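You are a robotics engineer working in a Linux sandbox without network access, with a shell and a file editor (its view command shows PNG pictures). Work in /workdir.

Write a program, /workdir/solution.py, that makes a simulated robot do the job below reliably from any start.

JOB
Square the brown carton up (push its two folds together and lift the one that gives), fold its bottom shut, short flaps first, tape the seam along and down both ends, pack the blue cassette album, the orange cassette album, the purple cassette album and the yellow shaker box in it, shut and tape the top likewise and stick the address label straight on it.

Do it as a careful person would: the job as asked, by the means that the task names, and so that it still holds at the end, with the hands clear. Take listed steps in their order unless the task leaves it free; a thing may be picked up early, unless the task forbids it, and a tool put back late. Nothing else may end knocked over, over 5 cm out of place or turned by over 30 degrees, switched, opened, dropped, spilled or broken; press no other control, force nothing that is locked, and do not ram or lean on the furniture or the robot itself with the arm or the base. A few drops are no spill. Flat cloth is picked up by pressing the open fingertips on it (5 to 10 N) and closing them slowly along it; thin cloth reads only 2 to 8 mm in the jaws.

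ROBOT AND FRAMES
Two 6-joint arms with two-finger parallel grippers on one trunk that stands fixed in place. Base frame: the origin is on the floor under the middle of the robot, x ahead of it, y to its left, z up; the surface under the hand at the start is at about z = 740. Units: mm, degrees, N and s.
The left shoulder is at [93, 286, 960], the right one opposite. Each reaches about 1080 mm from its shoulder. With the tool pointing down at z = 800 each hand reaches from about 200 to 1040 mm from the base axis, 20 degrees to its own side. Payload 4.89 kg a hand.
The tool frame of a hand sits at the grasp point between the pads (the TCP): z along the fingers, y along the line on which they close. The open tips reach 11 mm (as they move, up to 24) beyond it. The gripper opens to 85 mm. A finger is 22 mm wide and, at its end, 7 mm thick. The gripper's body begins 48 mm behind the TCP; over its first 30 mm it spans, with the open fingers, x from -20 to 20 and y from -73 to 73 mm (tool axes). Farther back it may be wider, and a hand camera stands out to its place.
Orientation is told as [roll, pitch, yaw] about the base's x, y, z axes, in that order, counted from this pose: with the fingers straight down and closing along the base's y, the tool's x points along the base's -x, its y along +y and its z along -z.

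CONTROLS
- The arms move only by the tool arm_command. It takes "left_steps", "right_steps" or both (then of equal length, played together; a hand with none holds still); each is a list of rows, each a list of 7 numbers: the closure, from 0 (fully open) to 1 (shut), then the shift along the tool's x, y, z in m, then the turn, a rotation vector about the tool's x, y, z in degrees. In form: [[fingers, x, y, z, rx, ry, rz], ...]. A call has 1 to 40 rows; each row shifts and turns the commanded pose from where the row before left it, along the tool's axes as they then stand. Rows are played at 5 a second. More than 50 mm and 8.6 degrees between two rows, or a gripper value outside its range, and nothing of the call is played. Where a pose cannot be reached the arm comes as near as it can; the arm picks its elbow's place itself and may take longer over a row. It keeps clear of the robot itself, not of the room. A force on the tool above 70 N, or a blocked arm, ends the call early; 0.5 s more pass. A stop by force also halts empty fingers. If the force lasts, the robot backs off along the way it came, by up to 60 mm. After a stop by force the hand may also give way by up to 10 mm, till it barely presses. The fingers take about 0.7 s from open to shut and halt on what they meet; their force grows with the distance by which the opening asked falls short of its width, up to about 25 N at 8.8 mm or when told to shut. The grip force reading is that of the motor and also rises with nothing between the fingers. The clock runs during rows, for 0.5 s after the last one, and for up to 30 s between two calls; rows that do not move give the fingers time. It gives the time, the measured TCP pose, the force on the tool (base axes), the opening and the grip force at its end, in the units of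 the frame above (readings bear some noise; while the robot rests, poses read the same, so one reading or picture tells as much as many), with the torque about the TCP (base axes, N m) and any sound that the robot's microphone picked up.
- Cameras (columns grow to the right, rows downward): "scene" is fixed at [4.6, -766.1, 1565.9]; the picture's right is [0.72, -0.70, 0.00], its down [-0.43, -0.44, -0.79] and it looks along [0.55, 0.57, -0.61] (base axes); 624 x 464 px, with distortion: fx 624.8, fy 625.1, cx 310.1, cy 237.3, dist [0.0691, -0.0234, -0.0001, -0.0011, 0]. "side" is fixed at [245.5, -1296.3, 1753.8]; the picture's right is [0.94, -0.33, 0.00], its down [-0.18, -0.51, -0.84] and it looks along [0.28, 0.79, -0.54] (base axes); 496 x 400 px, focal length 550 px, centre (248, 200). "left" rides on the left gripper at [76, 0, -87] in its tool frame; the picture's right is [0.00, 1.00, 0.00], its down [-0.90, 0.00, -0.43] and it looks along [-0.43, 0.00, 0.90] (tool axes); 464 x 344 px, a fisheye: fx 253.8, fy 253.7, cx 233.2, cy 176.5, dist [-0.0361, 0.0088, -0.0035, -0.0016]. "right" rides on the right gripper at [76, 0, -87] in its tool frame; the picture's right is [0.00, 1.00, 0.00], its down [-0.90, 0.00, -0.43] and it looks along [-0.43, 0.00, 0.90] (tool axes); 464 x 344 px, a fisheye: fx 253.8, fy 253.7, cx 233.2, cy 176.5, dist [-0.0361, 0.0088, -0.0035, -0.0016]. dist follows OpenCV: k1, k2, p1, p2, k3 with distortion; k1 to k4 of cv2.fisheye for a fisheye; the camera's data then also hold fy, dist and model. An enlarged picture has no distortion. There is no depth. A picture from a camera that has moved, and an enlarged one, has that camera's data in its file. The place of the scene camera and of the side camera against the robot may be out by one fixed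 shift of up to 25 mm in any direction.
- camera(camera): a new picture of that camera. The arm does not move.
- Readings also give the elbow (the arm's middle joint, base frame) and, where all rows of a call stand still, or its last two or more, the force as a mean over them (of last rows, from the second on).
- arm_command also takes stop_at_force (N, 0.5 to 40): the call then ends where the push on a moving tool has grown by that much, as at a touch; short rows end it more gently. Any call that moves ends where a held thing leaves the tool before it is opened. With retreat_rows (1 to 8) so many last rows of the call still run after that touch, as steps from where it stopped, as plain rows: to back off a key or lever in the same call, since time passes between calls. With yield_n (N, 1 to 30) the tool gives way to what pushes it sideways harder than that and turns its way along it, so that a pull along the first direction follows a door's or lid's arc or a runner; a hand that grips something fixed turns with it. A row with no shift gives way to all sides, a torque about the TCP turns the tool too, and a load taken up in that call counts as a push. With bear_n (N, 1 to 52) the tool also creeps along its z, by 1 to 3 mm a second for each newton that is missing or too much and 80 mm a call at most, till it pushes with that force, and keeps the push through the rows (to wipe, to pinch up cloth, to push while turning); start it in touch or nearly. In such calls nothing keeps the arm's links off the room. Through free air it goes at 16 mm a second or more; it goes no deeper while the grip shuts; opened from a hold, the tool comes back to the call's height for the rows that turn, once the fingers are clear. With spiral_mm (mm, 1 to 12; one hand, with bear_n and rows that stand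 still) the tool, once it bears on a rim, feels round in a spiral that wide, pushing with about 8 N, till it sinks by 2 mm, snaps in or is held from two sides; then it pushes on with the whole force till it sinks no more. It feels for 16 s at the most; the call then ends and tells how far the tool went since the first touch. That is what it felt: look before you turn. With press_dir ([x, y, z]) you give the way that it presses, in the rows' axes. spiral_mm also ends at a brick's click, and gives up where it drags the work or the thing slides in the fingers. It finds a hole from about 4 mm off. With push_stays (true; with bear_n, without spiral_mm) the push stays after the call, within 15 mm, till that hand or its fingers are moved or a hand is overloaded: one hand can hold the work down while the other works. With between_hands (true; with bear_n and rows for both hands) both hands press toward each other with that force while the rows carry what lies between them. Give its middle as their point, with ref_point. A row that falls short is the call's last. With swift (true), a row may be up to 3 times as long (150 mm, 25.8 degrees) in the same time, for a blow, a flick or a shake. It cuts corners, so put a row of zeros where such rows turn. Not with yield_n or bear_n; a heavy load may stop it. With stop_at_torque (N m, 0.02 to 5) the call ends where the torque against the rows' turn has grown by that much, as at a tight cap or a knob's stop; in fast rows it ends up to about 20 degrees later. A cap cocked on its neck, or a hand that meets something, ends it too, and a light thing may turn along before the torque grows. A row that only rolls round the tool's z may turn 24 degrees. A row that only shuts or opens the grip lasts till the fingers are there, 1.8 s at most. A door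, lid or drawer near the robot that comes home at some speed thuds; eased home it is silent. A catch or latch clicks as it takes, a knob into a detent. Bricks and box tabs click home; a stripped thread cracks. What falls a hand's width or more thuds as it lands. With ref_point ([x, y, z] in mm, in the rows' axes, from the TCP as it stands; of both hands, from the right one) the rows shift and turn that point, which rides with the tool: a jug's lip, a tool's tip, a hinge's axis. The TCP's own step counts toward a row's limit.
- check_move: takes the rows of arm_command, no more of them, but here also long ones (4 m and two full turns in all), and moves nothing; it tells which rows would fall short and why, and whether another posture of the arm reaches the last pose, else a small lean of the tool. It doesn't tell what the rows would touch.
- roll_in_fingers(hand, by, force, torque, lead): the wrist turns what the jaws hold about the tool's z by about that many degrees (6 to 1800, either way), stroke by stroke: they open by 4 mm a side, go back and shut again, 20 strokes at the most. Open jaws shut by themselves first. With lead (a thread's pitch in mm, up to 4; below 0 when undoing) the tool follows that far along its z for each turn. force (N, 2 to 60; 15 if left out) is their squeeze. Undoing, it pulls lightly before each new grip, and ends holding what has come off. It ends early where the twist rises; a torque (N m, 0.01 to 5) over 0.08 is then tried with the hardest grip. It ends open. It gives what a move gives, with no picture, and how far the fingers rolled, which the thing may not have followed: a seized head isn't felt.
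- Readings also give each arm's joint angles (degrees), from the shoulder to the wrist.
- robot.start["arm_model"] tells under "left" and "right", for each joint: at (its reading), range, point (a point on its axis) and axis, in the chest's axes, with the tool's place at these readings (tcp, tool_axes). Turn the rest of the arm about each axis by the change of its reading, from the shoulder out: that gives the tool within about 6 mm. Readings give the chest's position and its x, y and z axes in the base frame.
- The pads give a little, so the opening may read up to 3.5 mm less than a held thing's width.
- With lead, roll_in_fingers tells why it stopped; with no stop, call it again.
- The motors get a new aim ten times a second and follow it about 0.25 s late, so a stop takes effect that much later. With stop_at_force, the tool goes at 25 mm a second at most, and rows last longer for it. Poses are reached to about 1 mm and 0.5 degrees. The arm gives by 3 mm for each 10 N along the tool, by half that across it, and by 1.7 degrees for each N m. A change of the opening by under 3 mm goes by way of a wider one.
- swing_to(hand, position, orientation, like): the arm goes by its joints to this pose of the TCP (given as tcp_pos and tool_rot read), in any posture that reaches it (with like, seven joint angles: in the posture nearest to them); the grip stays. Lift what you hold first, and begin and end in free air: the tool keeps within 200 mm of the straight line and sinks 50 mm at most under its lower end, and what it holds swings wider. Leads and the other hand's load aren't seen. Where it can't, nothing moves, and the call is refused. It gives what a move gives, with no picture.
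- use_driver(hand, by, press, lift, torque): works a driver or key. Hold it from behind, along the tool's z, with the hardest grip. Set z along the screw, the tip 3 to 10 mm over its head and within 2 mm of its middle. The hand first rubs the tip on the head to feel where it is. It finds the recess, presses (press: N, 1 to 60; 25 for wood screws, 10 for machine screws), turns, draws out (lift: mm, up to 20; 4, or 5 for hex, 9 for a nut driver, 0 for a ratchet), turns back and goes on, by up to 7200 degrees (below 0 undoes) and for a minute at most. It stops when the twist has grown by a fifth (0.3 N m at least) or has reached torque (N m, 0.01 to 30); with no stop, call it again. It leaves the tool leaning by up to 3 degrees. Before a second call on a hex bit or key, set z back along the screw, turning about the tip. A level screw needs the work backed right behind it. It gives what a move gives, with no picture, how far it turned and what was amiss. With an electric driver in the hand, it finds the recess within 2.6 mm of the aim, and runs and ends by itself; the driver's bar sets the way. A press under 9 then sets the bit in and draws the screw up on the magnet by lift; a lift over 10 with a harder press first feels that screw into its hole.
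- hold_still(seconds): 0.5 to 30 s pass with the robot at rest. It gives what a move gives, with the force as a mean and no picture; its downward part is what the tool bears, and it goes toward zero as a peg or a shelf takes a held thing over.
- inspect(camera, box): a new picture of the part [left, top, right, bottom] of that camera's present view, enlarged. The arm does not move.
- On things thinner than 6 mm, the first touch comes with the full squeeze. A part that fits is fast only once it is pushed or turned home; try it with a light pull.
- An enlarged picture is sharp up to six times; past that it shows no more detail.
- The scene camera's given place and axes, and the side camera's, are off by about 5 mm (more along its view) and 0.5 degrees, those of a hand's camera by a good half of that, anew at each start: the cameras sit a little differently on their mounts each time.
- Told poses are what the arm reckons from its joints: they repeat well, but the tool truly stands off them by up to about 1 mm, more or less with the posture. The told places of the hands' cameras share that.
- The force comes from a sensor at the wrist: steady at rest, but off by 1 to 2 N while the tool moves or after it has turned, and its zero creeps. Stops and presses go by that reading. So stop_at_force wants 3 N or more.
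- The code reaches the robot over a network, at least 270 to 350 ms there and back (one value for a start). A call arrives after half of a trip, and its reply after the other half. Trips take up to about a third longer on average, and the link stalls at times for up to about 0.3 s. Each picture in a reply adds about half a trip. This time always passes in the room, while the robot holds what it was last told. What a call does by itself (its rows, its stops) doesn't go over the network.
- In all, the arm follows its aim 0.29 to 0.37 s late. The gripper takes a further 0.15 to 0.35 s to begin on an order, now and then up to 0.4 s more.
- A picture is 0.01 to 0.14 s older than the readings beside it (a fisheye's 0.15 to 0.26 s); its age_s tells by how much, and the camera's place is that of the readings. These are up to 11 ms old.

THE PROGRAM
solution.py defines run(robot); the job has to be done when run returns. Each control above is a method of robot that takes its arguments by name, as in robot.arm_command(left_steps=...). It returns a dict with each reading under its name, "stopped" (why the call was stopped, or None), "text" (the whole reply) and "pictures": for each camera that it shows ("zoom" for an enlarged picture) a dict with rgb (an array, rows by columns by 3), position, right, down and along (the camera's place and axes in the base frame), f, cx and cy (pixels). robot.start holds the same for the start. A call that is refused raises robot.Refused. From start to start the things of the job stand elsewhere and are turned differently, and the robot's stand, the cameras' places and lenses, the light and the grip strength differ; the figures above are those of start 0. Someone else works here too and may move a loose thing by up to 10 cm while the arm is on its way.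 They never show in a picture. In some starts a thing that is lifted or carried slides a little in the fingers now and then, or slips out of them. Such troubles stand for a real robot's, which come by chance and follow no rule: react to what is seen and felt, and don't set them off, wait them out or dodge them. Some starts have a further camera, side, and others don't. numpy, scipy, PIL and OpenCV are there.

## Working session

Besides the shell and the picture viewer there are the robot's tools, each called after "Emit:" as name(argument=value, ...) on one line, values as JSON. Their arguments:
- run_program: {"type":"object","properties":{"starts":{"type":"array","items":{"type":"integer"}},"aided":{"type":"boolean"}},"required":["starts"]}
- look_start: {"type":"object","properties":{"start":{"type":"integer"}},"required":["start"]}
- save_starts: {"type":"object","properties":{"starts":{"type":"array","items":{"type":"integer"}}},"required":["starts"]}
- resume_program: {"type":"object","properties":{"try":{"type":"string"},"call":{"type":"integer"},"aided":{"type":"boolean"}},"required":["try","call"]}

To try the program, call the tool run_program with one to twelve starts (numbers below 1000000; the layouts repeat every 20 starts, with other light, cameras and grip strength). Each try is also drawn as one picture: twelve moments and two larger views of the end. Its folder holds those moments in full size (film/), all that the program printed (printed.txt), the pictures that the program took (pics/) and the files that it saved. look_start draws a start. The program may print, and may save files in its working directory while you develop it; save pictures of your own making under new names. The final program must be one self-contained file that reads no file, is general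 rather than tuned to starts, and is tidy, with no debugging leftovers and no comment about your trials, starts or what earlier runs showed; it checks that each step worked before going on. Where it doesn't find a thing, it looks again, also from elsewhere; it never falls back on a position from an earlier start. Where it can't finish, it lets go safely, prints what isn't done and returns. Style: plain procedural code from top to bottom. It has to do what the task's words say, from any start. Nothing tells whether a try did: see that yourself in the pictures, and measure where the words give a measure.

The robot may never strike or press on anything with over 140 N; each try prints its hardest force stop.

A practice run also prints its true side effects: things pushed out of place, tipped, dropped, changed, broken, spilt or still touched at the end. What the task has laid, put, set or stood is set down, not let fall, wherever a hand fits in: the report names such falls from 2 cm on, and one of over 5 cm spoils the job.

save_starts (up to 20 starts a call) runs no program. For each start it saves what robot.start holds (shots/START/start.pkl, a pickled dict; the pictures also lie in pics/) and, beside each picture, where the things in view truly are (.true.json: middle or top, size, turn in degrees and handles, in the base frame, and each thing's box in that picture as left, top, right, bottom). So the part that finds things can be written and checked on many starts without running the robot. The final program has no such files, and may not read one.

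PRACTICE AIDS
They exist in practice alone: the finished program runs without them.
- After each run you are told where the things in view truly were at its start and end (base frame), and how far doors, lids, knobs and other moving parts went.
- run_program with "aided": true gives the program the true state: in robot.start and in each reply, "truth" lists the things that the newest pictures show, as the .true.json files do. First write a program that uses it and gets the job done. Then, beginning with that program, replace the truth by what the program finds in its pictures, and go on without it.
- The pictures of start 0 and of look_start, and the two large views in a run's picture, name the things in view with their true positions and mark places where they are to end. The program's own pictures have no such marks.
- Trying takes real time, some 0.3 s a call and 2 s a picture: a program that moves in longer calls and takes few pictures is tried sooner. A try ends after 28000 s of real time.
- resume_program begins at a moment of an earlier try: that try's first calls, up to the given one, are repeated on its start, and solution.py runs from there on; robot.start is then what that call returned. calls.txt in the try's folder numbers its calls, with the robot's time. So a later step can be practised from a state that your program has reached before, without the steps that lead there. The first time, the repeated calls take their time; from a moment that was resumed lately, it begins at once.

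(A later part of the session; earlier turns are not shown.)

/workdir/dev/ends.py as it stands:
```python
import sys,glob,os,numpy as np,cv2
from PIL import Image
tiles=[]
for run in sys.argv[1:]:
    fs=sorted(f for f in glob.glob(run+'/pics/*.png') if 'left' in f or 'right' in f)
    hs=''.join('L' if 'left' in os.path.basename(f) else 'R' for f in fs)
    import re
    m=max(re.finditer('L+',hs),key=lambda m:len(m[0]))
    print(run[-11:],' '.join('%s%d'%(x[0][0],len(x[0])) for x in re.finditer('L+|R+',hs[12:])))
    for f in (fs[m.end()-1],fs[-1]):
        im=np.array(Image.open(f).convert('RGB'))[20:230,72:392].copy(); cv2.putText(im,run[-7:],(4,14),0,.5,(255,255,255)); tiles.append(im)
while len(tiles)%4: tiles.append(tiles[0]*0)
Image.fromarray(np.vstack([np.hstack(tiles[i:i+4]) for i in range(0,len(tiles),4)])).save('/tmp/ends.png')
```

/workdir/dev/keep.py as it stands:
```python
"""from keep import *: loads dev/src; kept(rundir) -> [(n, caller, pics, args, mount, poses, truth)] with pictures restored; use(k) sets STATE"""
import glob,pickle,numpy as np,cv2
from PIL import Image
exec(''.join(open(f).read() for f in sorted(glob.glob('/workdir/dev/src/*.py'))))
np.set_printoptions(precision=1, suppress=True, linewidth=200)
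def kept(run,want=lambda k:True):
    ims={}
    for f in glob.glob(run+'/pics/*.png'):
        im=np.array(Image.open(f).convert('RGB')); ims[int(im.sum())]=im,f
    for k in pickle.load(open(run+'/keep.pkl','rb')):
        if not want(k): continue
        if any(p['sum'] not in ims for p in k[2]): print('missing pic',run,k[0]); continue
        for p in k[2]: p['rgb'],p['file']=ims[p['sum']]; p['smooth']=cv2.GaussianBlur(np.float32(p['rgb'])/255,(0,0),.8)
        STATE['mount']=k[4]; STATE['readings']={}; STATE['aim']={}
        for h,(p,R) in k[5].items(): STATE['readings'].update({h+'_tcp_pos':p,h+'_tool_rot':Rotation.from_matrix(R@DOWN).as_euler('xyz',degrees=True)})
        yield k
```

Emit:
run_program(starts=[162,163,164,165,166,167,168,169,170,171])

```text
start 162: the program ran to its end; ended at 892 s after 353 calls; force stops 0; side effects: none; picture: runs/086_start162/film.png
truly, at the start (base frame, mm): brown carton middle [623.0, 153.0, 742.0], turned -95.0 degrees; blue cassette album middle [748.0, 418.0, 780.0], turned 82.0 degrees; brown carton inside top [582.0, 156.0, 821.0], turned -95.0 degrees; orange cassette album middle [675.0, 425.0, 780.0], turned 84.0 degrees; purple cassette album middle [601.0, 432.0, 780.0], turned 86.0 degrees; yellow shaker box middle [827.0, 420.0, 778.0], turned 88.0 degrees; address label middle [558.0, -251.0, 819.0], turned -87.0 degrees; brown carton back bottom flap middle [523.0, 5.0, 751.0], turned to 0.0 degrees (shut 90.0, open 0.0); brown carton back wall middle [611.0, -2.0, 751.0], turned to 178.0 degrees (shut 90.0, open 0.0); brown carton right bottom flap middle [524.0, -32.0, 744.0], turned to -0.0 degrees (shut 90.0, open 0.0); brown carton right wall middle [608.0, -40.0,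 744.0], turned to 2.0 degrees (shut 90.0, open 0.0); brown carton back top flap middle [698.0, -9.0, 751.0], turned to 0.0 degrees (shut 90.0, open 0.0); brown carton right top flap middle [691.0, -46.0, 744.0], turned to -0.0 degrees (shut 90.0, open 0.0); label feeder middle [584.0, -250.0, 781.0], turned -87.0 degrees; brown carton front bottom flap middle [536.0, 160.0, 742.0], turned to 0.0 degrees (shut 90.0, open 0.0); brown carton left bottom flap middle [543.0, 197.0, 748.0], turned to 0.0 degrees (shut 90.0, open 0.0)
truly, at the end (base frame, mm): brown carton middle [599.0, -10.0, 790.0], turned 152.0 degrees; blue cassette album middle [706.0, 11.0, 783.0], turned 62.0 degrees; brown carton inside top [636.0, 59.0, 748.0], turned 152.0 degrees; orange cassette album middle [554.0, 93.0, 783.0], turned 63.0 degrees; yellow shaker box middle [660.0, 47.0, 780.0], turned 153.0 degrees; address label middle [596.0, 39.0, 840.0], turned -117.0 degrees; red tape gun middle [637.0, -386.0, 773.0], turned 2.0 degrees; label feeder middle [584.0, -250.0, 781.0], turned -87.0 degrees; packing tray middle [647.0, -319.0, 744.0], turned -87.0 degrees; order tray middle [709.0, 422.0, 746.0], turned 84.0 degrees; brown carton right top flap middle [566.0, 99.0, 834.0], turned to 89.7 degrees (shut 90.0, open 0.0); brown carton right wall middle [530.0, 116.0, 790.0], turned to 87.5 degrees (shut 90.0, open 0.0); brown carton back top flap middle [649.0, 98.0, 838.0], turned to 89.7 degrees (shut 90.0, open 0.0); brown carton back wall middle [668.0, 132.0, 790.0], turned to 92.5 degrees (shut 90.0, open 0.0)
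truly, parts that move: brown carton back bottom flap turns from 90 (shut) to 0 (open) degrees: 0 at the start, -1.5 to 90.1 on the way, 90 at the end; brown carton back wall turns from 90 (shut) to 0 (open) degrees: 178 at the start, 54.9 to 178 on the way, 92.5 at the end; brown carton right bottom flap turns from 90 (shut) to 0 (open) degrees: -0 at the start, -2.5 to 89.8 on the way, 89.7 at the end; brown carton right wall turns from 90 (shut) to 0 (open) degrees: 2 at the start, 2 to 125.1 on the way, 87.5 at the end; brown carton back top flap turns from 90 (shut) to 0 (open) degrees: 0 at the start, -1.5 to 90.3 on the way, 89.7 at the end; brown carton right top flap turns from 90 (shut) to 0 (open) degrees: -0 at the start, -0 to 91 on the way, 89.7 at the end; brown carton front bottom flap turns from 90 (shut) to 0 (open) degrees: 0 at the start, -5.9 to 90.1 on the way, 90 at the end; brown carton left bottom flap turns from 90 (shut) to 0 (open) degrees: 0 at the start, 0 to 89.8 on the way, 89.7 at the end

start 163: the program ran to its end; ended at 955 s after 365 calls; force stops 0; side effects: none; picture: runs/086_start163/film.png
truly, at the start (base frame, mm): brown carton middle [678.0, 125.0, 742.0], turned -92.0 degrees; blue cassette album middle [730.0, 383.0, 780.0], turned -7.0 degrees; brown carton inside top [636.0, 127.0, 821.0], turned -92.0 degrees; orange cassette album middle [736.0, 457.0, 780.0], turned -5.0 degrees; purple cassette album middle [742.0, 531.0, 780.0], turned -3.0 degrees; yellow shaker box middle [733.0, 305.0, 778.0], turned -1.0 degrees; address label middle [616.0, -229.0, 819.0], turned -89.0 degrees; brown carton back bottom flap middle [584.0, -26.0, 751.0], turned to 0.0 degrees (shut 90.0, open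 0.0); brown carton back wall middle [671.0, -29.0, 751.0], turned to 178.0 degrees (shut 90.0, open 0.0); label feeder middle [642.0, -228.0, 781.0], turned -89.0 degrees; brown carton back top flap middle [759.0, -33.0, 751.0], turned to 0.0 degrees (shut 90.0, open 0.0); brown carton front bottom flap middle [590.0, 129.0, 742.0], turned to 0.0 degrees (shut 90.0, open 0.0); brown carton left bottom flap middle [596.0, 166.0, 748.0], turned to 0.0 degrees (shut 90.0, open 0.0); brown carton left wall middle [679.0, 163.0, 748.0], turned to 2.0 degrees (shut 90.0, open 0.0); order tray middle [733.0, 423.0, 746.0], turned -5.0 degrees; brown carton front top flap middle [765.0, 122.0, 742.0], turned to 0.0 degrees (shut 90.0, open 0.0)
truly, at the end (base frame, mm): brown carton middle [589.0, -17.0, 790.0], turned 152.0 degrees; blue cassette album middle [698.0, 3.0, 783.0], turned -119.0 degrees; brown carton inside top [627.0, 53.0, 748.0], turned 152.0 degrees; orange cassette album middle [547.0, 88.0, 783.0], turned -118.0 degrees; purple cassette album middle [604.0, 58.0, 781.0], turned -119.0 degrees; yellow shaker box middle [654.0, 40.0, 780.0], turned 61.0 degrees; address label middle [589.0, 29.0, 841.0], turned -119.0 degrees; label feeder middle [642.0, -228.0, 781.0], turned -89.0 degrees; red tape gun middle [691.0, -365.0, 773.0], turned 1.0 degrees; brown carton right top flap middle [559.0, 89.0, 834.0], turned to 89.7 degrees (shut 90.0, open 0.0); packing tray middle [703.0, -299.0, 744.0], turned -89.0 degrees; order tray middle [733.0, 423.0, 746.0], turned -5.0 degrees; brown carton right wall middle [525.0, 108.0, 790.0], turned to 90.8 degrees (shut 90.0, open 0.0); brown carton back top flap middle [648.0, 87.0, 838.0], turned to 89.7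 degrees (shut 90.0, open 0.0); brown carton back wall middle [666.0, 122.0, 790.0], turned to 89.2 degrees (shut 90.0, open 0.0)
truly, parts that move: brown carton back bottom flap turns from 90 (shut) to 0 (open) degrees: 0 at the start, 0 to 90.3 on the way, 90 at the end; brown carton back wall turns from 90 (shut) to 0 (open) degrees: 178 at the start, 54.8 to 178 on the way, 89.2 at the end; brown carton back top flap turns from 90 (shut) to 0 (open) degrees: 0 at the start, -1.9 to 90.3 on the way, 89.7 at the end; brown carton front bottom flap turns from 90 (shut) to 0 (open) degrees: 0 at the start, -5.1 to 90.2 on the way, 90 at the end; brown carton left bottom flap turns from 90 (shut) to 0 (open) degrees: 0 at the start, -0.7 to 90 on the way, 89.7 at the end; brown carton left wall turns from 90 (shut) to 0 (open) degrees: 2 at the start, 2 to 125.2 on the way, 90.8 at the end; brown carton front top flap turns from 90 (shut) to 0 (open) degrees: 0 at the start, -1 to 90.3 on the way, 89.8 at the end; brown carton left top flap turns from 90 (shut) to 0 (open) degrees: 0 at the start, 0 to 90.2 on the way, 89.7 at the end

start 164: the program ran to its end; ended at 996 s after 387 calls; force stops 0; side effects: none; picture: runs/086_start164/film.png
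truly, at the start (base frame, mm): brown carton middle [628.0, 69.0, 742.0], turned -94.0 degrees; blue cassette album middle [639.0, 325.0, 780.0], turned -83.0 degrees; brown carton inside top [586.0, 72.0, 821.0], turned -94.0 degrees; orange cassette album middle [712.0, 336.0, 780.0], turned -81.0 degrees; purple cassette album middle [785.0, 348.0, 780.0], turned -79.0 degrees; yellow shaker box middle [563.0, 303.0, 778.0], turned -77.0 degrees; address label middle [559.0, -272.0, 819.0], turned -92.0 degrees; brown carton back bottom flap middle [530.0, -80.0, 751.0], turned to 0.0 degrees (shut 90.0, open 0.0); brown carton back wall middle [617.0, -85.0, 751.0], turned to 178.0 degrees (shut 90.0, open 0.0); brown carton right bottom flap middle [531.0, -117.0, 744.0], turned to -0.0 degrees (shut 90.0, open 0.0); brown carton right wall middle [615.0, -123.0, 744.0], turned to 2.0 degrees (shut 90.0, open 0.0); brown carton front bottom flap middle [540.0, 75.0, 742.0], turned to 0.0 degrees (shut 90.0, open 0.0); brown carton back top flap middle [705.0, -91.0, 751.0], turned to 0.0 degrees (shut 90.0, open 0.0); brown carton left bottom flap middle [547.0, 112.0, 748.0], turned to 0.0 degrees (shut 90.0, open 0.0); brown carton left wall middle [630.0, 107.0, 748.0], turned to 2.0 degrees (shut 90.0, open 0.0); brown carton right top flap middle [698.0, -128.0, 744.0], turned to -0.0 degrees (shut 90.0, open 0.0)
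truly, at the end (base frame, mm): brown carton middle [600.0, -59.0, 790.0], turned 153.0 degrees; blue cassette album middle [705.0, -35.0, 783.0], turned -117.0 degrees; brown carton inside top [636.0, 11.0, 748.0], turned 153.0 degrees; orange cassette album middle [554.0, 39.0, 783.0], turned -116.0 degrees; purple cassette album middle [613.0, 15.0, 781.0], turned -115.0 degrees; yellow shaker box middle [662.0, 0.0, 781.0], turned -25.0 degrees; address label middle [598.0, -8.0, 840.0], turned -117.0 degrees; label feeder middle [585.0, -273.0, 781.0], turned -92.0 degrees; red tape gun middle [630.0, -413.0, 773.0], turned -3.0 degrees; packing tray middle [642.0, -347.0, 744.0], turned -92.0 degrees; order tray middle [678.0, 331.0, 746.0], turned -81.0 degrees; brown carton right top flap middle [565.0, 49.0, 834.0], turned to 89.7 degrees (shut 90.0, open 0.0); brown carton right wall middle [529.0, 66.0, 790.0], turned to 87.5 degrees (shut 90.0, open 0.0); brown carton back top flap middle [648.0, 50.0, 838.0], turned to 89.7 degrees (shut 90.0, open 0.0)
truly, parts that move: brown carton back bottom flap turns from 90 (shut) to 0 (open) degrees: 0 at the start, -1.5 to 90.1 on the way, 90 at the end; brown carton back wall turns from 90 (shut) to 0 (open) degrees: 178 at the start, 54.4 to 178 on the way, 92.5 at the end; brown carton right bottom flap turns from 90 (shut) to 0 (open) degrees: -0 at the start, -1.9 to 90 on the way, 89.7 at the end; brown carton right wall turns from 90 (shut) to 0 (open) degrees: 2 at the start, 2 to 125.6 on the way, 87.5 at the end; brown carton front bottom flap turns from 90 (shut) to 0 (open) degrees: 0 at the start, -6.6 to 90.3 on the way, 90 at the end; brown carton back top flap turns from 90 (shut) to 0 (open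) degrees: 0 at the start, -2.3 to 90.3 on the way, 89.7 at the end; brown carton left bottom flap turns from 90 (shut) to 0 (open) degrees: 0 at the start, 0 to 90 on the way, 89.7 at the end; brown carton left wall turns from 90 (shut) to 0 (open) degrees: 2 at the start, 2 to 125.6 on the way, 87.5 at the end

start 165: the program ran to its end; ended at 947 s after 359 calls; force stops 0; side effects: none; picture: runs/086_start165/film.png
truly, at the start (base frame, mm): blue cassette album middle [620.0, 421.0, 780.0], turned 14.0 degrees; brown carton inside top [584.0, 136.0, 821.0], turned -100.0 degrees; orange cassette album middle [599.0, 492.0, 780.0], turned 16.0 degrees; purple cassette album middle [579.0, 563.0, 780.0], turned 18.0 degrees; yellow shaker box middle [651.0, 349.0, 778.0], turned 20.0 degrees; address label middle [552.0, -242.0, 819.0], turned -89.0 degrees; brown carton back bottom flap middle [513.0, -9.0, 751.0], turned to 0.0 degrees (shut 90.0, open 0.0); brown carton back wall middle [600.0, -24.0, 751.0], turned to 178.0 degrees (shut 90.0, open 0.0); order tray middle [609.0, 459.0, 746.0], turned 16.0 degrees; brown carton right bottom flap middle [511.0, -47.0, 744.0], turned to -0.0 degrees (shut 90.0, open 0.0); brown carton right wall middle [593.0, -61.0, 744.0], turned to 2.0 degrees (shut 90.0, open 0.0); brown carton front bottom flap middle [539.0, 143.0, 742.0], turned to 0.0 degrees (shut 90.0, open 0.0); brown carton back top flap middle [686.0, -39.0, 751.0], turned to 0.0 degrees (shut 90.0, open 0.0); brown carton left bottom flap middle [549.0, 180.0, 748.0], turned to 0.0 degrees (shut 90.0, open 0.0); brown carton left wall middle [632.0, 166.0, 748.0], turned to 2.0 degrees (shut 90.0, open 0.0);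 brown carton right top flap middle [676.0, -75.0, 744.0], turned to -0.0 degrees (shut 90.0, open 0.0)
truly, at the end (base frame, mm): brown carton middle [597.0, -21.0, 790.0], turned 152.0 degrees; blue cassette album middle [704.0, 1.0, 783.0], turned 62.0 degrees; brown carton inside top [634.0, 49.0, 748.0], turned 152.0 degrees; orange cassette album middle [551.0, 83.0, 783.0], turned 62.0 degrees; purple cassette album middle [609.0, 50.0, 781.0], turned 63.0 degrees; yellow shaker box middle [660.0, 36.0, 780.0], turned 63.0 degrees; address label middle [594.0, 30.0, 840.0], turned -116.0 degrees; red tape gun middle [632.0, -379.0, 773.0], turned 0.0 degrees; label feeder middle [578.0, -242.0, 781.0], turned -89.0 degrees; order tray middle [609.0, 459.0, 746.0], turned 16.0 degrees; packing tray middle [638.0, -313.0, 744.0], turned -89.0 degrees; brown carton right top flap middle [564.0, 87.0, 834.0], turned to 89.7 degrees (shut 90.0, open 0.0); brown carton right wall middle [529.0, 105.0, 790.0], turned to 88.6 degrees (shut 90.0, open 0.0); brown carton back top flap middle [650.0, 86.0, 838.0], turned to 89.7 degrees (shut 90.0, open 0.0); brown carton back wall middle [668.0, 121.0, 790.0], turned to 91.4 degrees (shut 90.0, open 0.0)
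truly, parts that move: brown carton back bottom flap turns from 90 (shut) to 0 (open) degrees: 0 at the start, -1.5 to 90.3 on the way, 90 at the end; brown carton back wall turns from 90 (shut) to 0 (open) degrees: 178 at the start, 54.4 to 178 on the way, 91.4 at the end; brown carton right bottom flap turns from 90 (shut) to 0 (open) degrees: -0 at the start, -2.4 to 90 on the way, 89.7 at the end; brown carton right wall turns from 90 (shut) to 0 (open) degrees: 2 at the start, 2 to 125.6 on the way, 88.6 at the end; brown carton front bottom flap turns from 90 (shut) to 0 (open) degrees: 0 at the start, -7.5 to 90.3 on the way, 90 at the end; brown carton back top flap turns from 90 (shut) to 0 (open) degrees: 0 at the start, -0.8 to 90.3 on the way, 89.7 at the end; brown carton left bottom flap turns from 90 (shut) to 0 (open) degrees: 0 at the start, -1.1 to 90 on the way, 89.7 at the end; brown carton left wall turns from 90 (shut) to 0 (open) degrees: 2 at the start, 2 to 125.6 on the way, 88.6 at the end

start 166: the program ran to its end; ended at 997 s after 387 calls; force stops 0; side effects: none; picture: runs/086_start166/film.png
truly, at the start (base frame, mm): brown carton middle [620.0, 26.0, 742.0], turned -82.0 degrees; blue cassette album middle [678.0, 311.0, 780.0], turned 106.0 degrees; brown carton inside top [578.0, 19.0, 821.0], turned -82.0 degrees; orange cassette album middle [608.0, 289.0, 780.0], turned 108.0 degrees; purple cassette album middle [537.0, 266.0, 780.0], turned 110.0 degrees; yellow shaker box middle [750.0, 344.0, 778.0], turned 112.0 degrees; address label middle [572.0, -324.0, 819.0], turned -88.0 degrees; order tray middle [640.0, 299.0, 746.0], turned 108.0 degrees; brown carton back bottom flap middle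 [556.0, -140.0, 751.0], turned to 0.0 degrees (shut 90.0, open 0.0); brown carton back wall middle [642.0, -128.0, 751.0], turned to 178.0 degrees (shut 90.0, open 0.0); brown carton right wall middle [648.0, -165.0, 744.0], turned to 2.0 degrees (shut 90.0, open 0.0); brown carton front bottom flap middle [533.0, 13.0, 742.0], turned to 0.0 degrees (shut 90.0, open 0.0); label feeder middle [598.0, -323.0, 781.0], turned -88.0 degrees; brown carton left bottom flap middle [531.0, 51.0, 748.0], turned to 0.0 degrees (shut 90.0, open 0.0); brown carton back top flap middle [729.0, -115.0, 751.0], turned to 0.0 degrees (shut 90.0, open 0.0); brown carton right top flap middle [730.0, -153.0, 744.0], turned to -0.0 degrees (shut 90.0, open 0.0)
truly, at the end (base frame, mm): brown carton middle [595.0, -67.0, 790.0], turned 152.0 degrees; blue cassette album middle [695.0, -44.0, 783.0], turned 61.0 degrees; brown carton inside top [632.0, 3.0, 748.0], turned 152.0 degrees; orange cassette album middle [548.0, 34.0, 783.0], turned 63.0 degrees; purple cassette album middle [608.0, 8.0, 781.0], turned 64.0 degrees; yellow shaker box middle [657.0, -7.0, 780.0], turned 154.0 degrees; address label middle [594.0, -20.0, 840.0], turned -117.0 degrees; label feeder middle [598.0, -322.0, 781.0], turned -88.0 degrees; red tape gun middle [648.0, -457.0, 773.0], turned 1.0 degrees; packing tray middle [659.0, -392.0, 744.0], turned -88.0 degrees; order tray middle [640.0, 299.0, 746.0], turned 108.0 degrees; brown carton right top flap middle [562.0, 41.0, 834.0], turned to 89.7 degrees (shut 90.0, open 0.0)
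truly, parts that move: brown carton back bottom flap turns from 90 (shut) to 0 (open) degrees: 0 at the start, -1.2 to 90.3 on the way, 90 at the end; brown carton back wall turns from 90 (shut) to 0 (open) degrees: 178 at the start, 54.5 to 178 on the way, 92 at the end; brown carton right wall turns from 90 (shut) to 0 (open) degrees: 2 at the start, 2 to 125.5 on the way, 88 at the end; brown carton front bottom flap turns from 90 (shut) to 0 (open) degrees: 0 at the start, -7.2 to 90.3 on the way, 90 at the end; brown carton left bottom flap turns from 90 (shut) to 0 (open) degrees: 0 at the start, -0.6 to 90.5 on the way, 89.7 at the end; brown carton back top flap turns from 90 (shut) to 0 (open) degrees: 0 at the start, -3.4 to 90.3 on the way, 89.7 at the end; brown carton right top flap turns from 90 (shut) to 0 (open) degrees: -0 at the start, -1.5 to 90.7 on the way, 89.7 at the end; brown carton left top flap turns from 90 (shut) to 0 (open) degrees: 0 at the start, 0 to 90.2 on the way, 89.7 at the end

start 167: the program ran to its end; ended at 918 s after 357 calls; force stops 0; side effects: none; picture: runs/086_start167/film.png
truly, at the start (base frame, mm): brown carton middle [681.0, 222.0, 742.0], turned -75.0 degrees; blue cassette album middle [835.0, 476.0, 780.0], turned -100.0 degrees; brown carton inside top [640.0, 212.0, 821.0], turned -75.0 degrees; orange cassette album middle [909.0, 466.0, 780.0], turned -98.0 degrees; purple cassette album middle [982.0, 455.0, 780.0], turned -96.0 degrees; yellow shaker box middle [757.0, 478.0, 778.0], turned -94.0 degrees; address label middle [637.0, -171.0, 819.0], turned -89.0 degrees; label feeder middle [663.0, -171.0, 781.0], turned -89.0 degrees; brown carton back bottom flap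 middle [636.0, 50.0, 751.0], turned to 0.0 degrees (shut 90.0, open 0.0); brown carton right bottom flap middle [650.0, 15.0, 744.0], turned to -0.0 degrees (shut 90.0, open 0.0); brown carton back wall middle [721.0, 73.0, 751.0], turned to 178.0 degrees (shut 90.0, open 0.0); brown carton right wall middle [731.0, 36.0, 744.0], turned to 2.0 degrees (shut 90.0, open 0.0); brown carton left wall middle [671.0, 259.0, 748.0], turned to 2.0 degrees (shut 90.0, open 0.0); brown carton left bottom flap middle [590.0, 237.0, 748.0], turned to 0.0 degrees (shut 90.0, open 0.0); brown carton left top flap middle [752.0, 280.0, 748.0], turned to 0.0 degrees (shut 90.0, open 0.0); order tray middle [875.0, 471.0, 746.0], turned -98.0 degrees
truly, at the end (base frame, mm): brown carton middle [597.0, 21.0, 790.0], turned 152.0 degrees; blue cassette album middle [702.0, 43.0, 783.0], turned -119.0 degrees; brown carton inside top [634.0, 91.0, 748.0], turned 152.0 degrees; orange cassette album middle [552.0, 122.0, 783.0], turned -117.0 degrees; purple cassette album middle [610.0, 94.0, 781.0], turned 63.0 degrees; yellow shaker box middle [660.0, 79.0, 780.0], turned -27.0 degrees; address label middle [597.0, 67.0, 840.0], turned -119.0 degrees; brown carton right top flap middle [564.0, 129.0, 834.0], turned to 89.7 degrees (shut 90.0, open 0.0); brown carton back top flap middle [648.0, 129.0, 838.0], turned to 89.7 degrees (shut 90.0, open 0.0); brown carton right wall middle [528.0, 146.0, 790.0], turned to 88.3 degrees (shut 90.0, open 0.0); red tape gun middle [713.0, -305.0, 773.0], turned 4.0 degrees; brown carton back wall middle [667.0, 164.0, 790.0], turned to 91.7 degrees (shut 90.0, open 0.0); label feeder middle [663.0, -171.0, 781.0], turned -89.0 degrees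; packing tray middle [723.0, -242.0, 744.0], turned -89.0 degrees; brown carton front top flap middle [615.0, 56.0, 838.0], turned to 89.8 degrees (shut 90.0, open 0.0)
truly, parts that move: brown carton back bottom flap turns from 90 (shut) to 0 (open) degrees: 0 at the start, -0.3 to 90.1 on the way, 90 at the end; brown carton right bottom flap turns from 90 (shut) to 0 (open) degrees: -0 at the start, -0.5 to 90 on the way, 89.7 at the end; brown carton back wall turns from 90 (shut) to 0 (open) degrees: 178 at the start, 54.6 to 178 on the way, 91.7 at the end; brown carton right wall turns from 90 (shut) to 0 (open) degrees: 2 at the start, 2 to 125.4 on the way, 88.3 at the end; brown carton left wall turns from 90 (shut) to 0 (open) degrees: 2 at the start, 2 to 125.4 on the way, 88.3 at the end; brown carton left bottom flap turns from 90 (shut) to 0 (open) degrees: 0 at the start, -0.7 to 90 on the way, 89.7 at the end; brown carton left top flap turns from 90 (shut) to 0 (open) degrees: 0 at the start, -0.7 to 90.3 on the way, 89.7 at the end; brown carton front bottom flap turns from 90 (shut) to 0 (open) degrees: 0 at the start, -7 to 90.3 on the way, 90 at the end

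start 168: the program ran to its end; ended at 959 s after 384 calls; force stops 0; side effects: none; picture: runs/086_start168/film.png
truly, at the start (base frame, mm): brown carton middle [469.0, 172.0, 742.0], turned -86.0 degrees; blue cassette album middle [558.0, 432.0, 780.0], turned 64.0 degrees; brown carton inside top [427.0, 169.0, 821.0], turned -86.0 degrees; orange cassette album middle [491.0, 462.0, 780.0], turned 66.0 degrees; purple cassette album middle [423.0, 492.0, 780.0], turned 68.0 degrees; yellow shaker box middle [634.0, 410.0, 778.0], turned 70.0 degrees; address label middle [407.0, -173.0, 819.0], turned -90.0 degrees; brown carton back wall middle [481.0, 18.0, 751.0], turned to 178.0 degrees (shut 90.0, open 0.0); brown carton back bottom flap middle [393.0, 11.0, 751.0], turned to 0.0 degrees (shut 90.0, open 0.0); brown carton back top flap middle [568.0, 25.0, 751.0], turned to 0.0 degrees (shut 90.0, open 0.0); brown carton right wall middle [483.0, -20.0, 744.0], turned to 2.0 degrees (shut 90.0, open 0.0); brown carton left wall middle [466.0, 210.0, 748.0], turned to 2.0 degrees (shut 90.0, open 0.0); brown carton right top flap middle [567.0, -13.0, 744.0], turned to -0.0 degrees (shut 90.0, open 0.0); brown carton front bottom flap middle [381.0, 166.0, 742.0], turned to 0.0 degrees (shut 90.0, open 0.0); brown carton front top flap middle [556.0, 179.0, 742.0], turned to 0.0 degrees (shut 90.0, open 0.0); brown carton left bottom flap middle [382.0, 203.0, 748.0], turned to 0.0 degrees (shut 90.0, open 0.0)
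truly, at the end (base frame, mm): brown carton middle [519.0, -1.0, 790.0], turned 152.0 degrees; blue cassette album middle [625.0, 18.0, 783.0], turned 62.0 degrees; brown carton inside top [556.0, 69.0, 748.0], turned 152.0 degrees; orange cassette album middle [471.0, 98.0, 783.0], turned 62.0 degrees; purple cassette album middle [530.0, 69.0, 781.0], turned 63.0 degrees; yellow shaker box middle [584.0, 58.0, 780.0], turned 153.0 degrees; address label middle [519.0, 52.0, 840.0], turned -114.0 degrees; red tape gun middle [485.0, -308.0, 773.0], turned 1.0 degrees; order tray middle [522.0, 448.0, 746.0], turned 66.0 degrees; packing tray middle [493.0, -244.0, 744.0], turned -90.0 degrees; brown carton right top flap middle [487.0, 107.0, 834.0], turned to 89.7 degrees (shut 90.0, open 0.0); brown carton back top flap middle [572.0, 106.0, 838.0], turned to 89.8 degrees (shut 90.0, open 0.0); label feeder middle [433.0, -173.0, 781.0], turned -90.0 degrees; brown carton back wall middle [590.0, 141.0, 790.0], turned to 91.4 degrees (shut 90.0, open 0.0); purple patch plug middle [738.0, -428.0, 751.0], turned -90.0 degrees; brown carton right wall middle [452.0, 125.0, 790.0], turned to 88.6 degrees (shut 90.0, open 0.0)
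truly, parts that move: brown carton back wall turns from 90 (shut) to 0 (open) degrees: 178 at the start, 54.8 to 178 on the way, 91.4 at the end; brown carton back bottom flap turns from 90 (shut) to 0 (open) degrees: 0 at the start, -0.1 to 90.2 on the way, 90 at the end; brown carton back top flap turns from 90 (shut) to 0 (open) degrees: 0 at the start, -1 to 90.3 on the way, 89.8 at the end; brown carton right wall turns from 90 (shut) to 0 (open) degrees: 2 at the start, 2 to 125.2 on the way, 88.6 at the end; brown carton left wall turns from 90 (shut) to 0 (open) degrees: 2 at the start, 2 to 125.2 on the way, 88.6 at the end; brown carton right top flap turns from 90 (shut) to 0 (open) degrees: -0 at the start, -1.8 to 90.4 on the way, 89.7 at the end; brown carton front bottom flap turns from 90 (shut) to 0 (open) degrees: 0 at the start, -6.2 to 90.3 on the way, 90 at the end; brown carton front top flap turns from 90 (shut) to 0 (open) degrees: 0 at the start, -0.4 to 90.3 on the way, 89.9 at the end

start 169: the program ran to its end; ended at 958 s after 365 calls; force stops 0; side effects: none; picture: runs/086_start169/film.png
truly, at the start (base frame, mm): brown carton middle [561.0, 153.0, 742.0], turned -88.0 degrees; blue cassette album middle [673.0, 403.0, 780.0], turned -78.0 degrees; brown carton inside top [519.0, 152.0, 821.0], turned -88.0 degrees; orange cassette album middle [745.0, 420.0, 780.0], turned -76.0 degrees; purple cassette album middle [817.0, 438.0, 780.0], turned -74.0 degrees; yellow shaker box middle [600.0, 374.0, 778.0], turned -72.0 degrees; address label middle [469.0, -247.0, 819.0], turned -95.0 degrees; brown carton back bottom flap middle [480.0, -5.0, 751.0], turned to 0.0 degrees (shut 90.0, open 0.0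); brown carton right bottom flap middle [486.0, -43.0, 744.0], turned to -0.0 degrees (shut 90.0, open 0.0); brown carton back wall middle [568.0, -1.0, 751.0], turned to 178.0 degrees (shut 90.0, open 0.0); brown carton right wall middle [569.0, -39.0, 744.0], turned to 2.0 degrees (shut 90.0, open 0.0); label feeder middle [495.0, -249.0, 781.0], turned -95.0 degrees; brown carton back top flap middle [655.0, 2.0, 751.0], turned to 0.0 degrees (shut 90.0, open 0.0); brown carton right top flap middle [653.0, -35.0, 744.0], turned to -0.0 degrees (shut 90.0, open 0.0); brown carton front bottom flap middle [474.0, 150.0, 742.0], turned to 0.0 degrees (shut 90.0, open 0.0); brown carton left bottom flap middle [476.0, 187.0, 748.0], turned to 0.0 degrees (shut 90.0, open 0.0)
truly, at the end (base frame, mm): brown carton middle [523.0, -10.0, 790.0], turned 151.0 degrees; blue cassette album middle [630.0, 12.0, 783.0], turned -118.0 degrees; brown carton inside top [561.0, 60.0, 748.0], turned 151.0 degrees; orange cassette album middle [481.0, 90.0, 783.0], turned -117.0 degrees; purple cassette album middle [534.0, 61.0, 781.0], turned -118.0 degrees; yellow shaker box middle [586.0, 48.0, 780.0], turned -28.0 degrees; address label middle [523.0, 36.0, 840.0], turned -119.0 degrees; red tape gun middle [526.0, -389.0, 773.0], turned -6.0 degrees; label feeder middle [495.0, -249.0, 781.0], turned -95.0 degrees; packing tray middle [547.0, -326.0, 744.0], turned -95.0 degrees; brown carton right top flap middle [492.0, 100.0, 834.0], turned to 89.7 degrees (shut 90.0, open 0.0); brown carton back top flap middle [575.0, 98.0, 838.0], turned to 89.8 degrees (shut 90.0, open 0.0); order tray middle [712.0, 412.0, 746.0], turned -76.0 degrees; brown carton back wall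 middle [594.0, 132.0, 790.0], turned to 92.4 degrees (shut 90.0, open 0.0); brown carton right wall middle [456.0, 117.0, 790.0], turned to 87.6 degrees (shut 90.0, open 0.0); purple patch plug middle [788.0, -479.0, 751.0], turned -90.0 degrees
truly, parts that move: brown carton back bottom flap turns from 90 (shut) to 0 (open) degrees: 0 at the start, -1 to 90.2 on the way, 90 at the end; brown carton right bottom flap turns from 90 (shut) to 0 (open) degrees: -0 at the start, -1.4 to 90.1 on the way, 89.7 at the end; brown carton back wall turns from 90 (shut) to 0 (open) degrees: 178 at the start, 54.8 to 178 on the way, 92.4 at the end; brown carton right wall turns from 90 (shut) to 0 (open) degrees: 2 at the start, 2 to 125.2 on the way, 87.6 at the end; brown carton back top flap turns from 90 (shut) to 0 (open) degrees: 0 at the start, -1.6 to 90.3 on the way, 89.8 at the end; brown carton right top flap turns from 90 (shut) to 0 (open) degrees: -0 at the start, -0 to 91.9 on the way, 89.7 at the end; brown carton front bottom flap turns from 90 (shut) to 0 (open) degrees: 0 at the start, -6.4 to 90.3 on the way, 90 at the end; brown carton left bottom flap turns from 90 (shut) to 0 (open) degrees: 0 at the start, -0.2 to 90.3 on the way, 89.7 at the end

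start 170: the program ran to its end; ended at 973 s after 369 calls; force stops 0; side effects: none; picture: runs/086_start170/film.png
truly, at the start (base frame, mm): brown carton middle [633.0, 189.0, 742.0], turned -89.0 degrees; blue cassette album middle [646.0, 544.0, 780.0], turned 142.0 degrees; brown carton inside top [591.0, 188.0, 821.0], turned -89.0 degrees; orange cassette album middle [603.0, 483.0, 780.0], turned 144.0 degrees; purple cassette album middle [560.0, 423.0, 780.0], turned 146.0 degrees; yellow shaker box middle [684.0, 613.0, 778.0], turned 148.0 degrees; address label middle [576.0, -169.0, 819.0], turned -90.0 degrees; order tray middle [623.0, 511.0, 746.0], turned 144.0 degrees; brown carton back bottom flap middle [548.0, 32.0, 751.0], turned to 0.0 degrees (shut 90.0, open 0.0); brown carton back wall middle [636.0, 34.0, 751.0], turned to 178.0 degrees (shut 90.0, open 0.0); brown carton right bottom flap middle [553.0, -5.0, 744.0], turned to -0.0 degrees (shut 90.0, open 0.0); brown carton right wall middle [637.0, -4.0, 744.0], turned to 2.0 degrees (shut 90.0, open 0.0); brown carton front bottom flap middle [546.0, 187.0, 742.0], turned to 0.0 degrees (shut 90.0, open 0.0); brown carton back top flap middle [724.0, 35.0, 751.0], turned to 0.0 degrees (shut 90.0, open 0.0); label feeder middle [602.0, -169.0, 781.0], turned -90.0 degrees; brown carton right top flap middle [720.0, -2.0, 744.0], turned to -0.0 degrees (shut 90.0, open 0.0)
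truly, at the end (base frame, mm): brown carton middle [597.0, 20.0, 790.0], turned 152.0 degrees; blue cassette album middle [704.0, 41.0, 783.0], turned 62.0 degrees; brown carton inside top [635.0, 90.0, 748.0], turned 152.0 degrees; orange cassette album middle [556.0, 124.0, 783.0], turned 62.0 degrees; purple cassette album middle [611.0, 93.0, 781.0], turned 63.0 degrees; yellow shaker box middle [660.0, 76.0, 780.0], turned 153.0 degrees; address label middle [595.0, 66.0, 840.0], turned -118.0 degrees; red tape gun middle [654.0, -303.0, 773.0], turned 3.0 degrees; brown carton right top flap middle [565.0, 127.0, 834.0], turned to 89.7 degrees (shut 90.0, open 0.0); order tray middle [623.0, 511.0, 746.0], turned 144.0 degrees; brown carton right wall middle [530.0, 145.0, 790.0], turned to 88.7 degrees (shut 90.0, open 0.0); brown carton back top flap middle [650.0, 127.0, 838.0], turned to 89.7 degrees (shut 90.0, open 0.0); label feeder middle [602.0, -169.0, 781.0], turned -90.0 degrees; packing tray middle [662.0, -240.0, 744.0], turned -90.0 degrees; brown carton back wall middle [669.0, 161.0, 790.0], turned to 91.3 degrees (shut 90.0, open 0.0); brown carton front top flap middle [616.0, 54.0, 838.0], turned to 89.8 degrees (shut 90.0, open 0.0)
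truly, parts that move: brown carton back bottom flap turns from 90 (shut) to 0 (open) degrees: 0 at the start, -0.3 to 90.2 on the way, 90 at the end; brown carton back wall turns from 90 (shut) to 0 (open) degrees: 178 at the start, 54.5 to 178 on the way, 91.3 at the end; brown carton right bottom flap turns from 90 (shut) to 0 (open) degrees: -0 at the start, -0.5 to 90 on the way, 89.7 at the end; brown carton right wall turns from 90 (shut) to 0 (open) degrees: 2 at the start, 2 to 125.5 on the way, 88.7 at the end; brown carton front bottom flap turns from 90 (shut) to 0 (open) degrees: 0 at the start, -6.9 to 90.3 on the way, 90 at the end; brown carton back top flap turns from 90 (shut) to 0 (open) degrees: 0 at the start, -1.5 to 90.3 on the way, 89.7 at the end; brown carton right top flap turns from 90 (shut) to 0 (open) degrees: -0 at the start, -0 to 90.6 on the way, 89.7 at the end; brown carton left wall turns from 90 (shut) to 0 (open) degrees: 2 at the start, 2 to 125.5 on the way, 88.7 at the end

start 171: the program ran to its end; ended at 945 s after 363 calls; force stops 0; side effects: none; picture: runs/086_start171/film.png
truly, at the start (base frame, mm): brown carton middle [520.0, 128.0, 742.0], turned -90.0 degrees; blue cassette album middle [558.0, 403.0, 780.0], turned -9.0 degrees; brown carton inside top [477.0, 128.0, 821.0], turned -90.0 degrees; orange cassette album middle [567.0, 477.0, 780.0], turned -7.0 degrees; purple cassette album middle [576.0, 550.0, 780.0], turned -5.0 degrees; yellow shaker box middle [559.0, 325.0, 778.0], turned -3.0 degrees; address label middle [475.0, -221.0, 819.0], turned -88.0 degrees; brown carton back wall middle [520.0, -27.0, 751.0], turned to 178.0 degrees (shut 90.0, open 0.0); brown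 carton back top flap middle [607.0, -27.0, 751.0], turned to 0.0 degrees (shut 90.0, open 0.0); brown carton back bottom flap middle [432.0, -27.0, 751.0], turned to 0.0 degrees (shut 90.0, open 0.0); brown carton front top flap middle [607.0, 128.0, 742.0], turned to 0.0 degrees (shut 90.0, open 0.0); brown carton left wall middle [520.0, 166.0, 748.0], turned to 2.0 degrees (shut 90.0, open 0.0); brown carton left top flap middle [603.0, 166.0, 748.0], turned to 0.0 degrees (shut 90.0, open 0.0); label feeder middle [501.0, -220.0, 781.0], turned -88.0 degrees; brown carton front bottom flap middle [432.0, 128.0, 742.0], turned to 0.0 degrees (shut 90.0, open 0.0); brown carton left bottom flap middle [436.0, 166.0, 748.0], turned to 0.0 degrees (shut 90.0, open 0.0)
truly, at the end (base frame, mm): brown carton middle [518.0, -9.0, 790.0], turned 151.0 degrees; blue cassette album middle [622.0, 12.0, 783.0], turned -119.0 degrees; brown carton inside top [556.0, 61.0, 748.0], turned 151.0 degrees; orange cassette album middle [471.0, 94.0, 783.0], turned 62.0 degrees; purple cassette album middle [529.0, 63.0, 781.0], turned 63.0 degrees; yellow shaker box middle [580.0, 49.0, 780.0], turned 63.0 degrees; address label middle [516.0, 43.0, 841.0], turned -120.0 degrees; red tape gun middle [557.0, -357.0, 773.0], turned 1.0 degrees; order tray middle [563.0, 443.0, 746.0], turned -7.0 degrees; label feeder middle [501.0, -220.0, 781.0], turned -88.0 degrees; packing tray middle [562.0, -290.0, 744.0], turned -88.0 degrees; brown carton right top flap middle [486.0, 101.0, 834.0], turned to 89.7 degrees (shut 90.0, open 0.0); brown carton back top flap middle [569.0, 99.0, 838.0], turned to 89.7 degrees (shut 90.0, open 0.0); brown carton back wall middle [588.0,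 133.0, 790.0], turned to 92.5 degrees (shut 90.0, open 0.0); brown carton right wall middle [450.0, 118.0, 790.0], turned to 87.5 degrees (shut 90.0, open 0.0); purple patch plug middle [788.0, -479.0, 751.0], turned -90.0 degrees
truly, parts that move: brown carton back wall turns from 90 (shut) to 0 (open) degrees: 178 at the start, 54.5 to 178 on the way, 92.5 at the end; brown carton back top flap turns from 90 (shut) to 0 (open) degrees: 0 at the start, -1.8 to 90.3 on the way, 89.7 at the end; brown carton back bottom flap turns from 90 (shut) to 0 (open) degrees: 0 at the start, -1.5 to 90.2 on the way, 90 at the end; brown carton front top flap turns from 90 (shut) to 0 (open) degrees: 0 at the start, -0.1 to 90.3 on the way, 89.8 at the end; brown carton left wall turns from 90 (shut) to 0 (open) degrees: 2 at the start, 2 to 125.5 on the way, 87.5 at the end; brown carton left top flap turns from 90 (shut) to 0 (open) degrees: 0 at the start, -1.5 to 90.6 on the way, 89.7 at the end; brown carton front bottom flap turns from 90 (shut) to 0 (open) degrees: 0 at the start, -4.7 to 90.3 on the way, 90 at the end; brown carton left bottom flap turns from 90 (shut) to 0 (open) degrees: 0 at the start, -0.1 to 90.3 on the way, 89.7 at the end
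```

```bash
cd /workdir; cat runs/086_*/printed.txt | head; python3 dev/twists2.py runs/086_*; python3 dev/strips.py runs/086_* 2>&1 | paste - -; python3 dev/ends.py runs/086_* 2>&1 | tail -12
```

```text
086_start162 twist [1.0] final 1.1 dt -2.9 dw -1.2
086_start163 twist [0.5] final -0.3 dt -2.4 dw 1.2
086_start164 twist [2.5, 6.0, -0.5] final 0.5 dt -3.4 dw -3.9
086_start165 twist [2.0, 0.0] final 1.8 dt -1.2 dw -2.3
086_start166 twist [0.0] final -0.1 dt -5.1 dw -0.4
086_start167 twist [-2.0, -1.0] final -1.7 dt -6.0 dw -0.2
086_start168 twist [5.5, 2.5] final 3.8 dt -0.7 dw -5.2
086_start169 twist [0.0] final -0.7 dt -5.5 dw 2.3
086_start170 twist [0.0] final -0.4 dt -3.6 dw 0.8
086_start171 twist [4.5, 1.5] final -1.7 dt -1.6 dw -3.7
tart162 bot c 9 ends [59, 62]	tart162 top c 11 ends [75, 71]
tart163 bot c 10 ends [60, 63]	tart164 bot c 10 ends [64, 58]
tart164 top c 10 ends [77, 67]	tart165 bot c 7 ends [59, 61]
tart165 top c 13 ends [72, 90]	tart166 bot c 9 ends [59, 63]
tart166 top c 12 ends [74, 81]	tart167 bot c 14 ends [58, 58]
tart167 top c 8 ends [90, 90]	tart168 bot c 12 ends [60, 60]
tart168 top c 11 ends [77, 90]	tart169 bot c 17 ends [60, 59]
tart169 top c 9 ends [16, 61]	tart170 bot c 10 ends [59, 59]
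tart170 top c 16 ends [73, 86]	tart171 bot c 11 ends [58, 67]
tart171 top c 10 ends [62, 90]	
86_start162 L1 R1 L1 R1 L2 R8 L1 R1 L19 R8 L1 R1 L1 R2 L4
86_start163 L1 R1 L1 R1 L1 R1 L2 R8 L1 R1 L19 R8 L1 R1 L1 R2 L4
86_start164 L1 R1 L1 R1 L1 R1 L1 R1 L2 R8 L1 R1 L20 R8 L1 R1 L1 R3 L6
86_start165 L1 R1 L1 R1 L2 R8 L1 R1 L19 R8 L1 R1 L1 R3 L5
86_start166 L1 R1 L1 R1 L1 R1 L1 R1 L2 R8 L1 R1 L19 R8 L1 R1 L1 R3 L4
86_start167 L1 R1 L1 R1 L2 R8 L1 R1 L19 R8 L1 R1 L1 R3 L5
86_start168 L1 R1 L1 R1 L1 R1 L1 R1 L2 R8 L1 R1 L19 R8 L1 R1 L1 R3 L5
86_start169 L1 R1 L1 R1 L2 R8 L1 R1 L23 R8 L1 R1 L1 R2 L4
86_start170 L1 R1 L1 R1 L1 R1 L2 R8 L1 R1 L19 R8 L1 R1 L1 R3 L4
86_start171 L1 R1 L1 R1 L1 R1 L2 R8 L1 R1 L19 R8 L1 R1 L1 R2 L5
```

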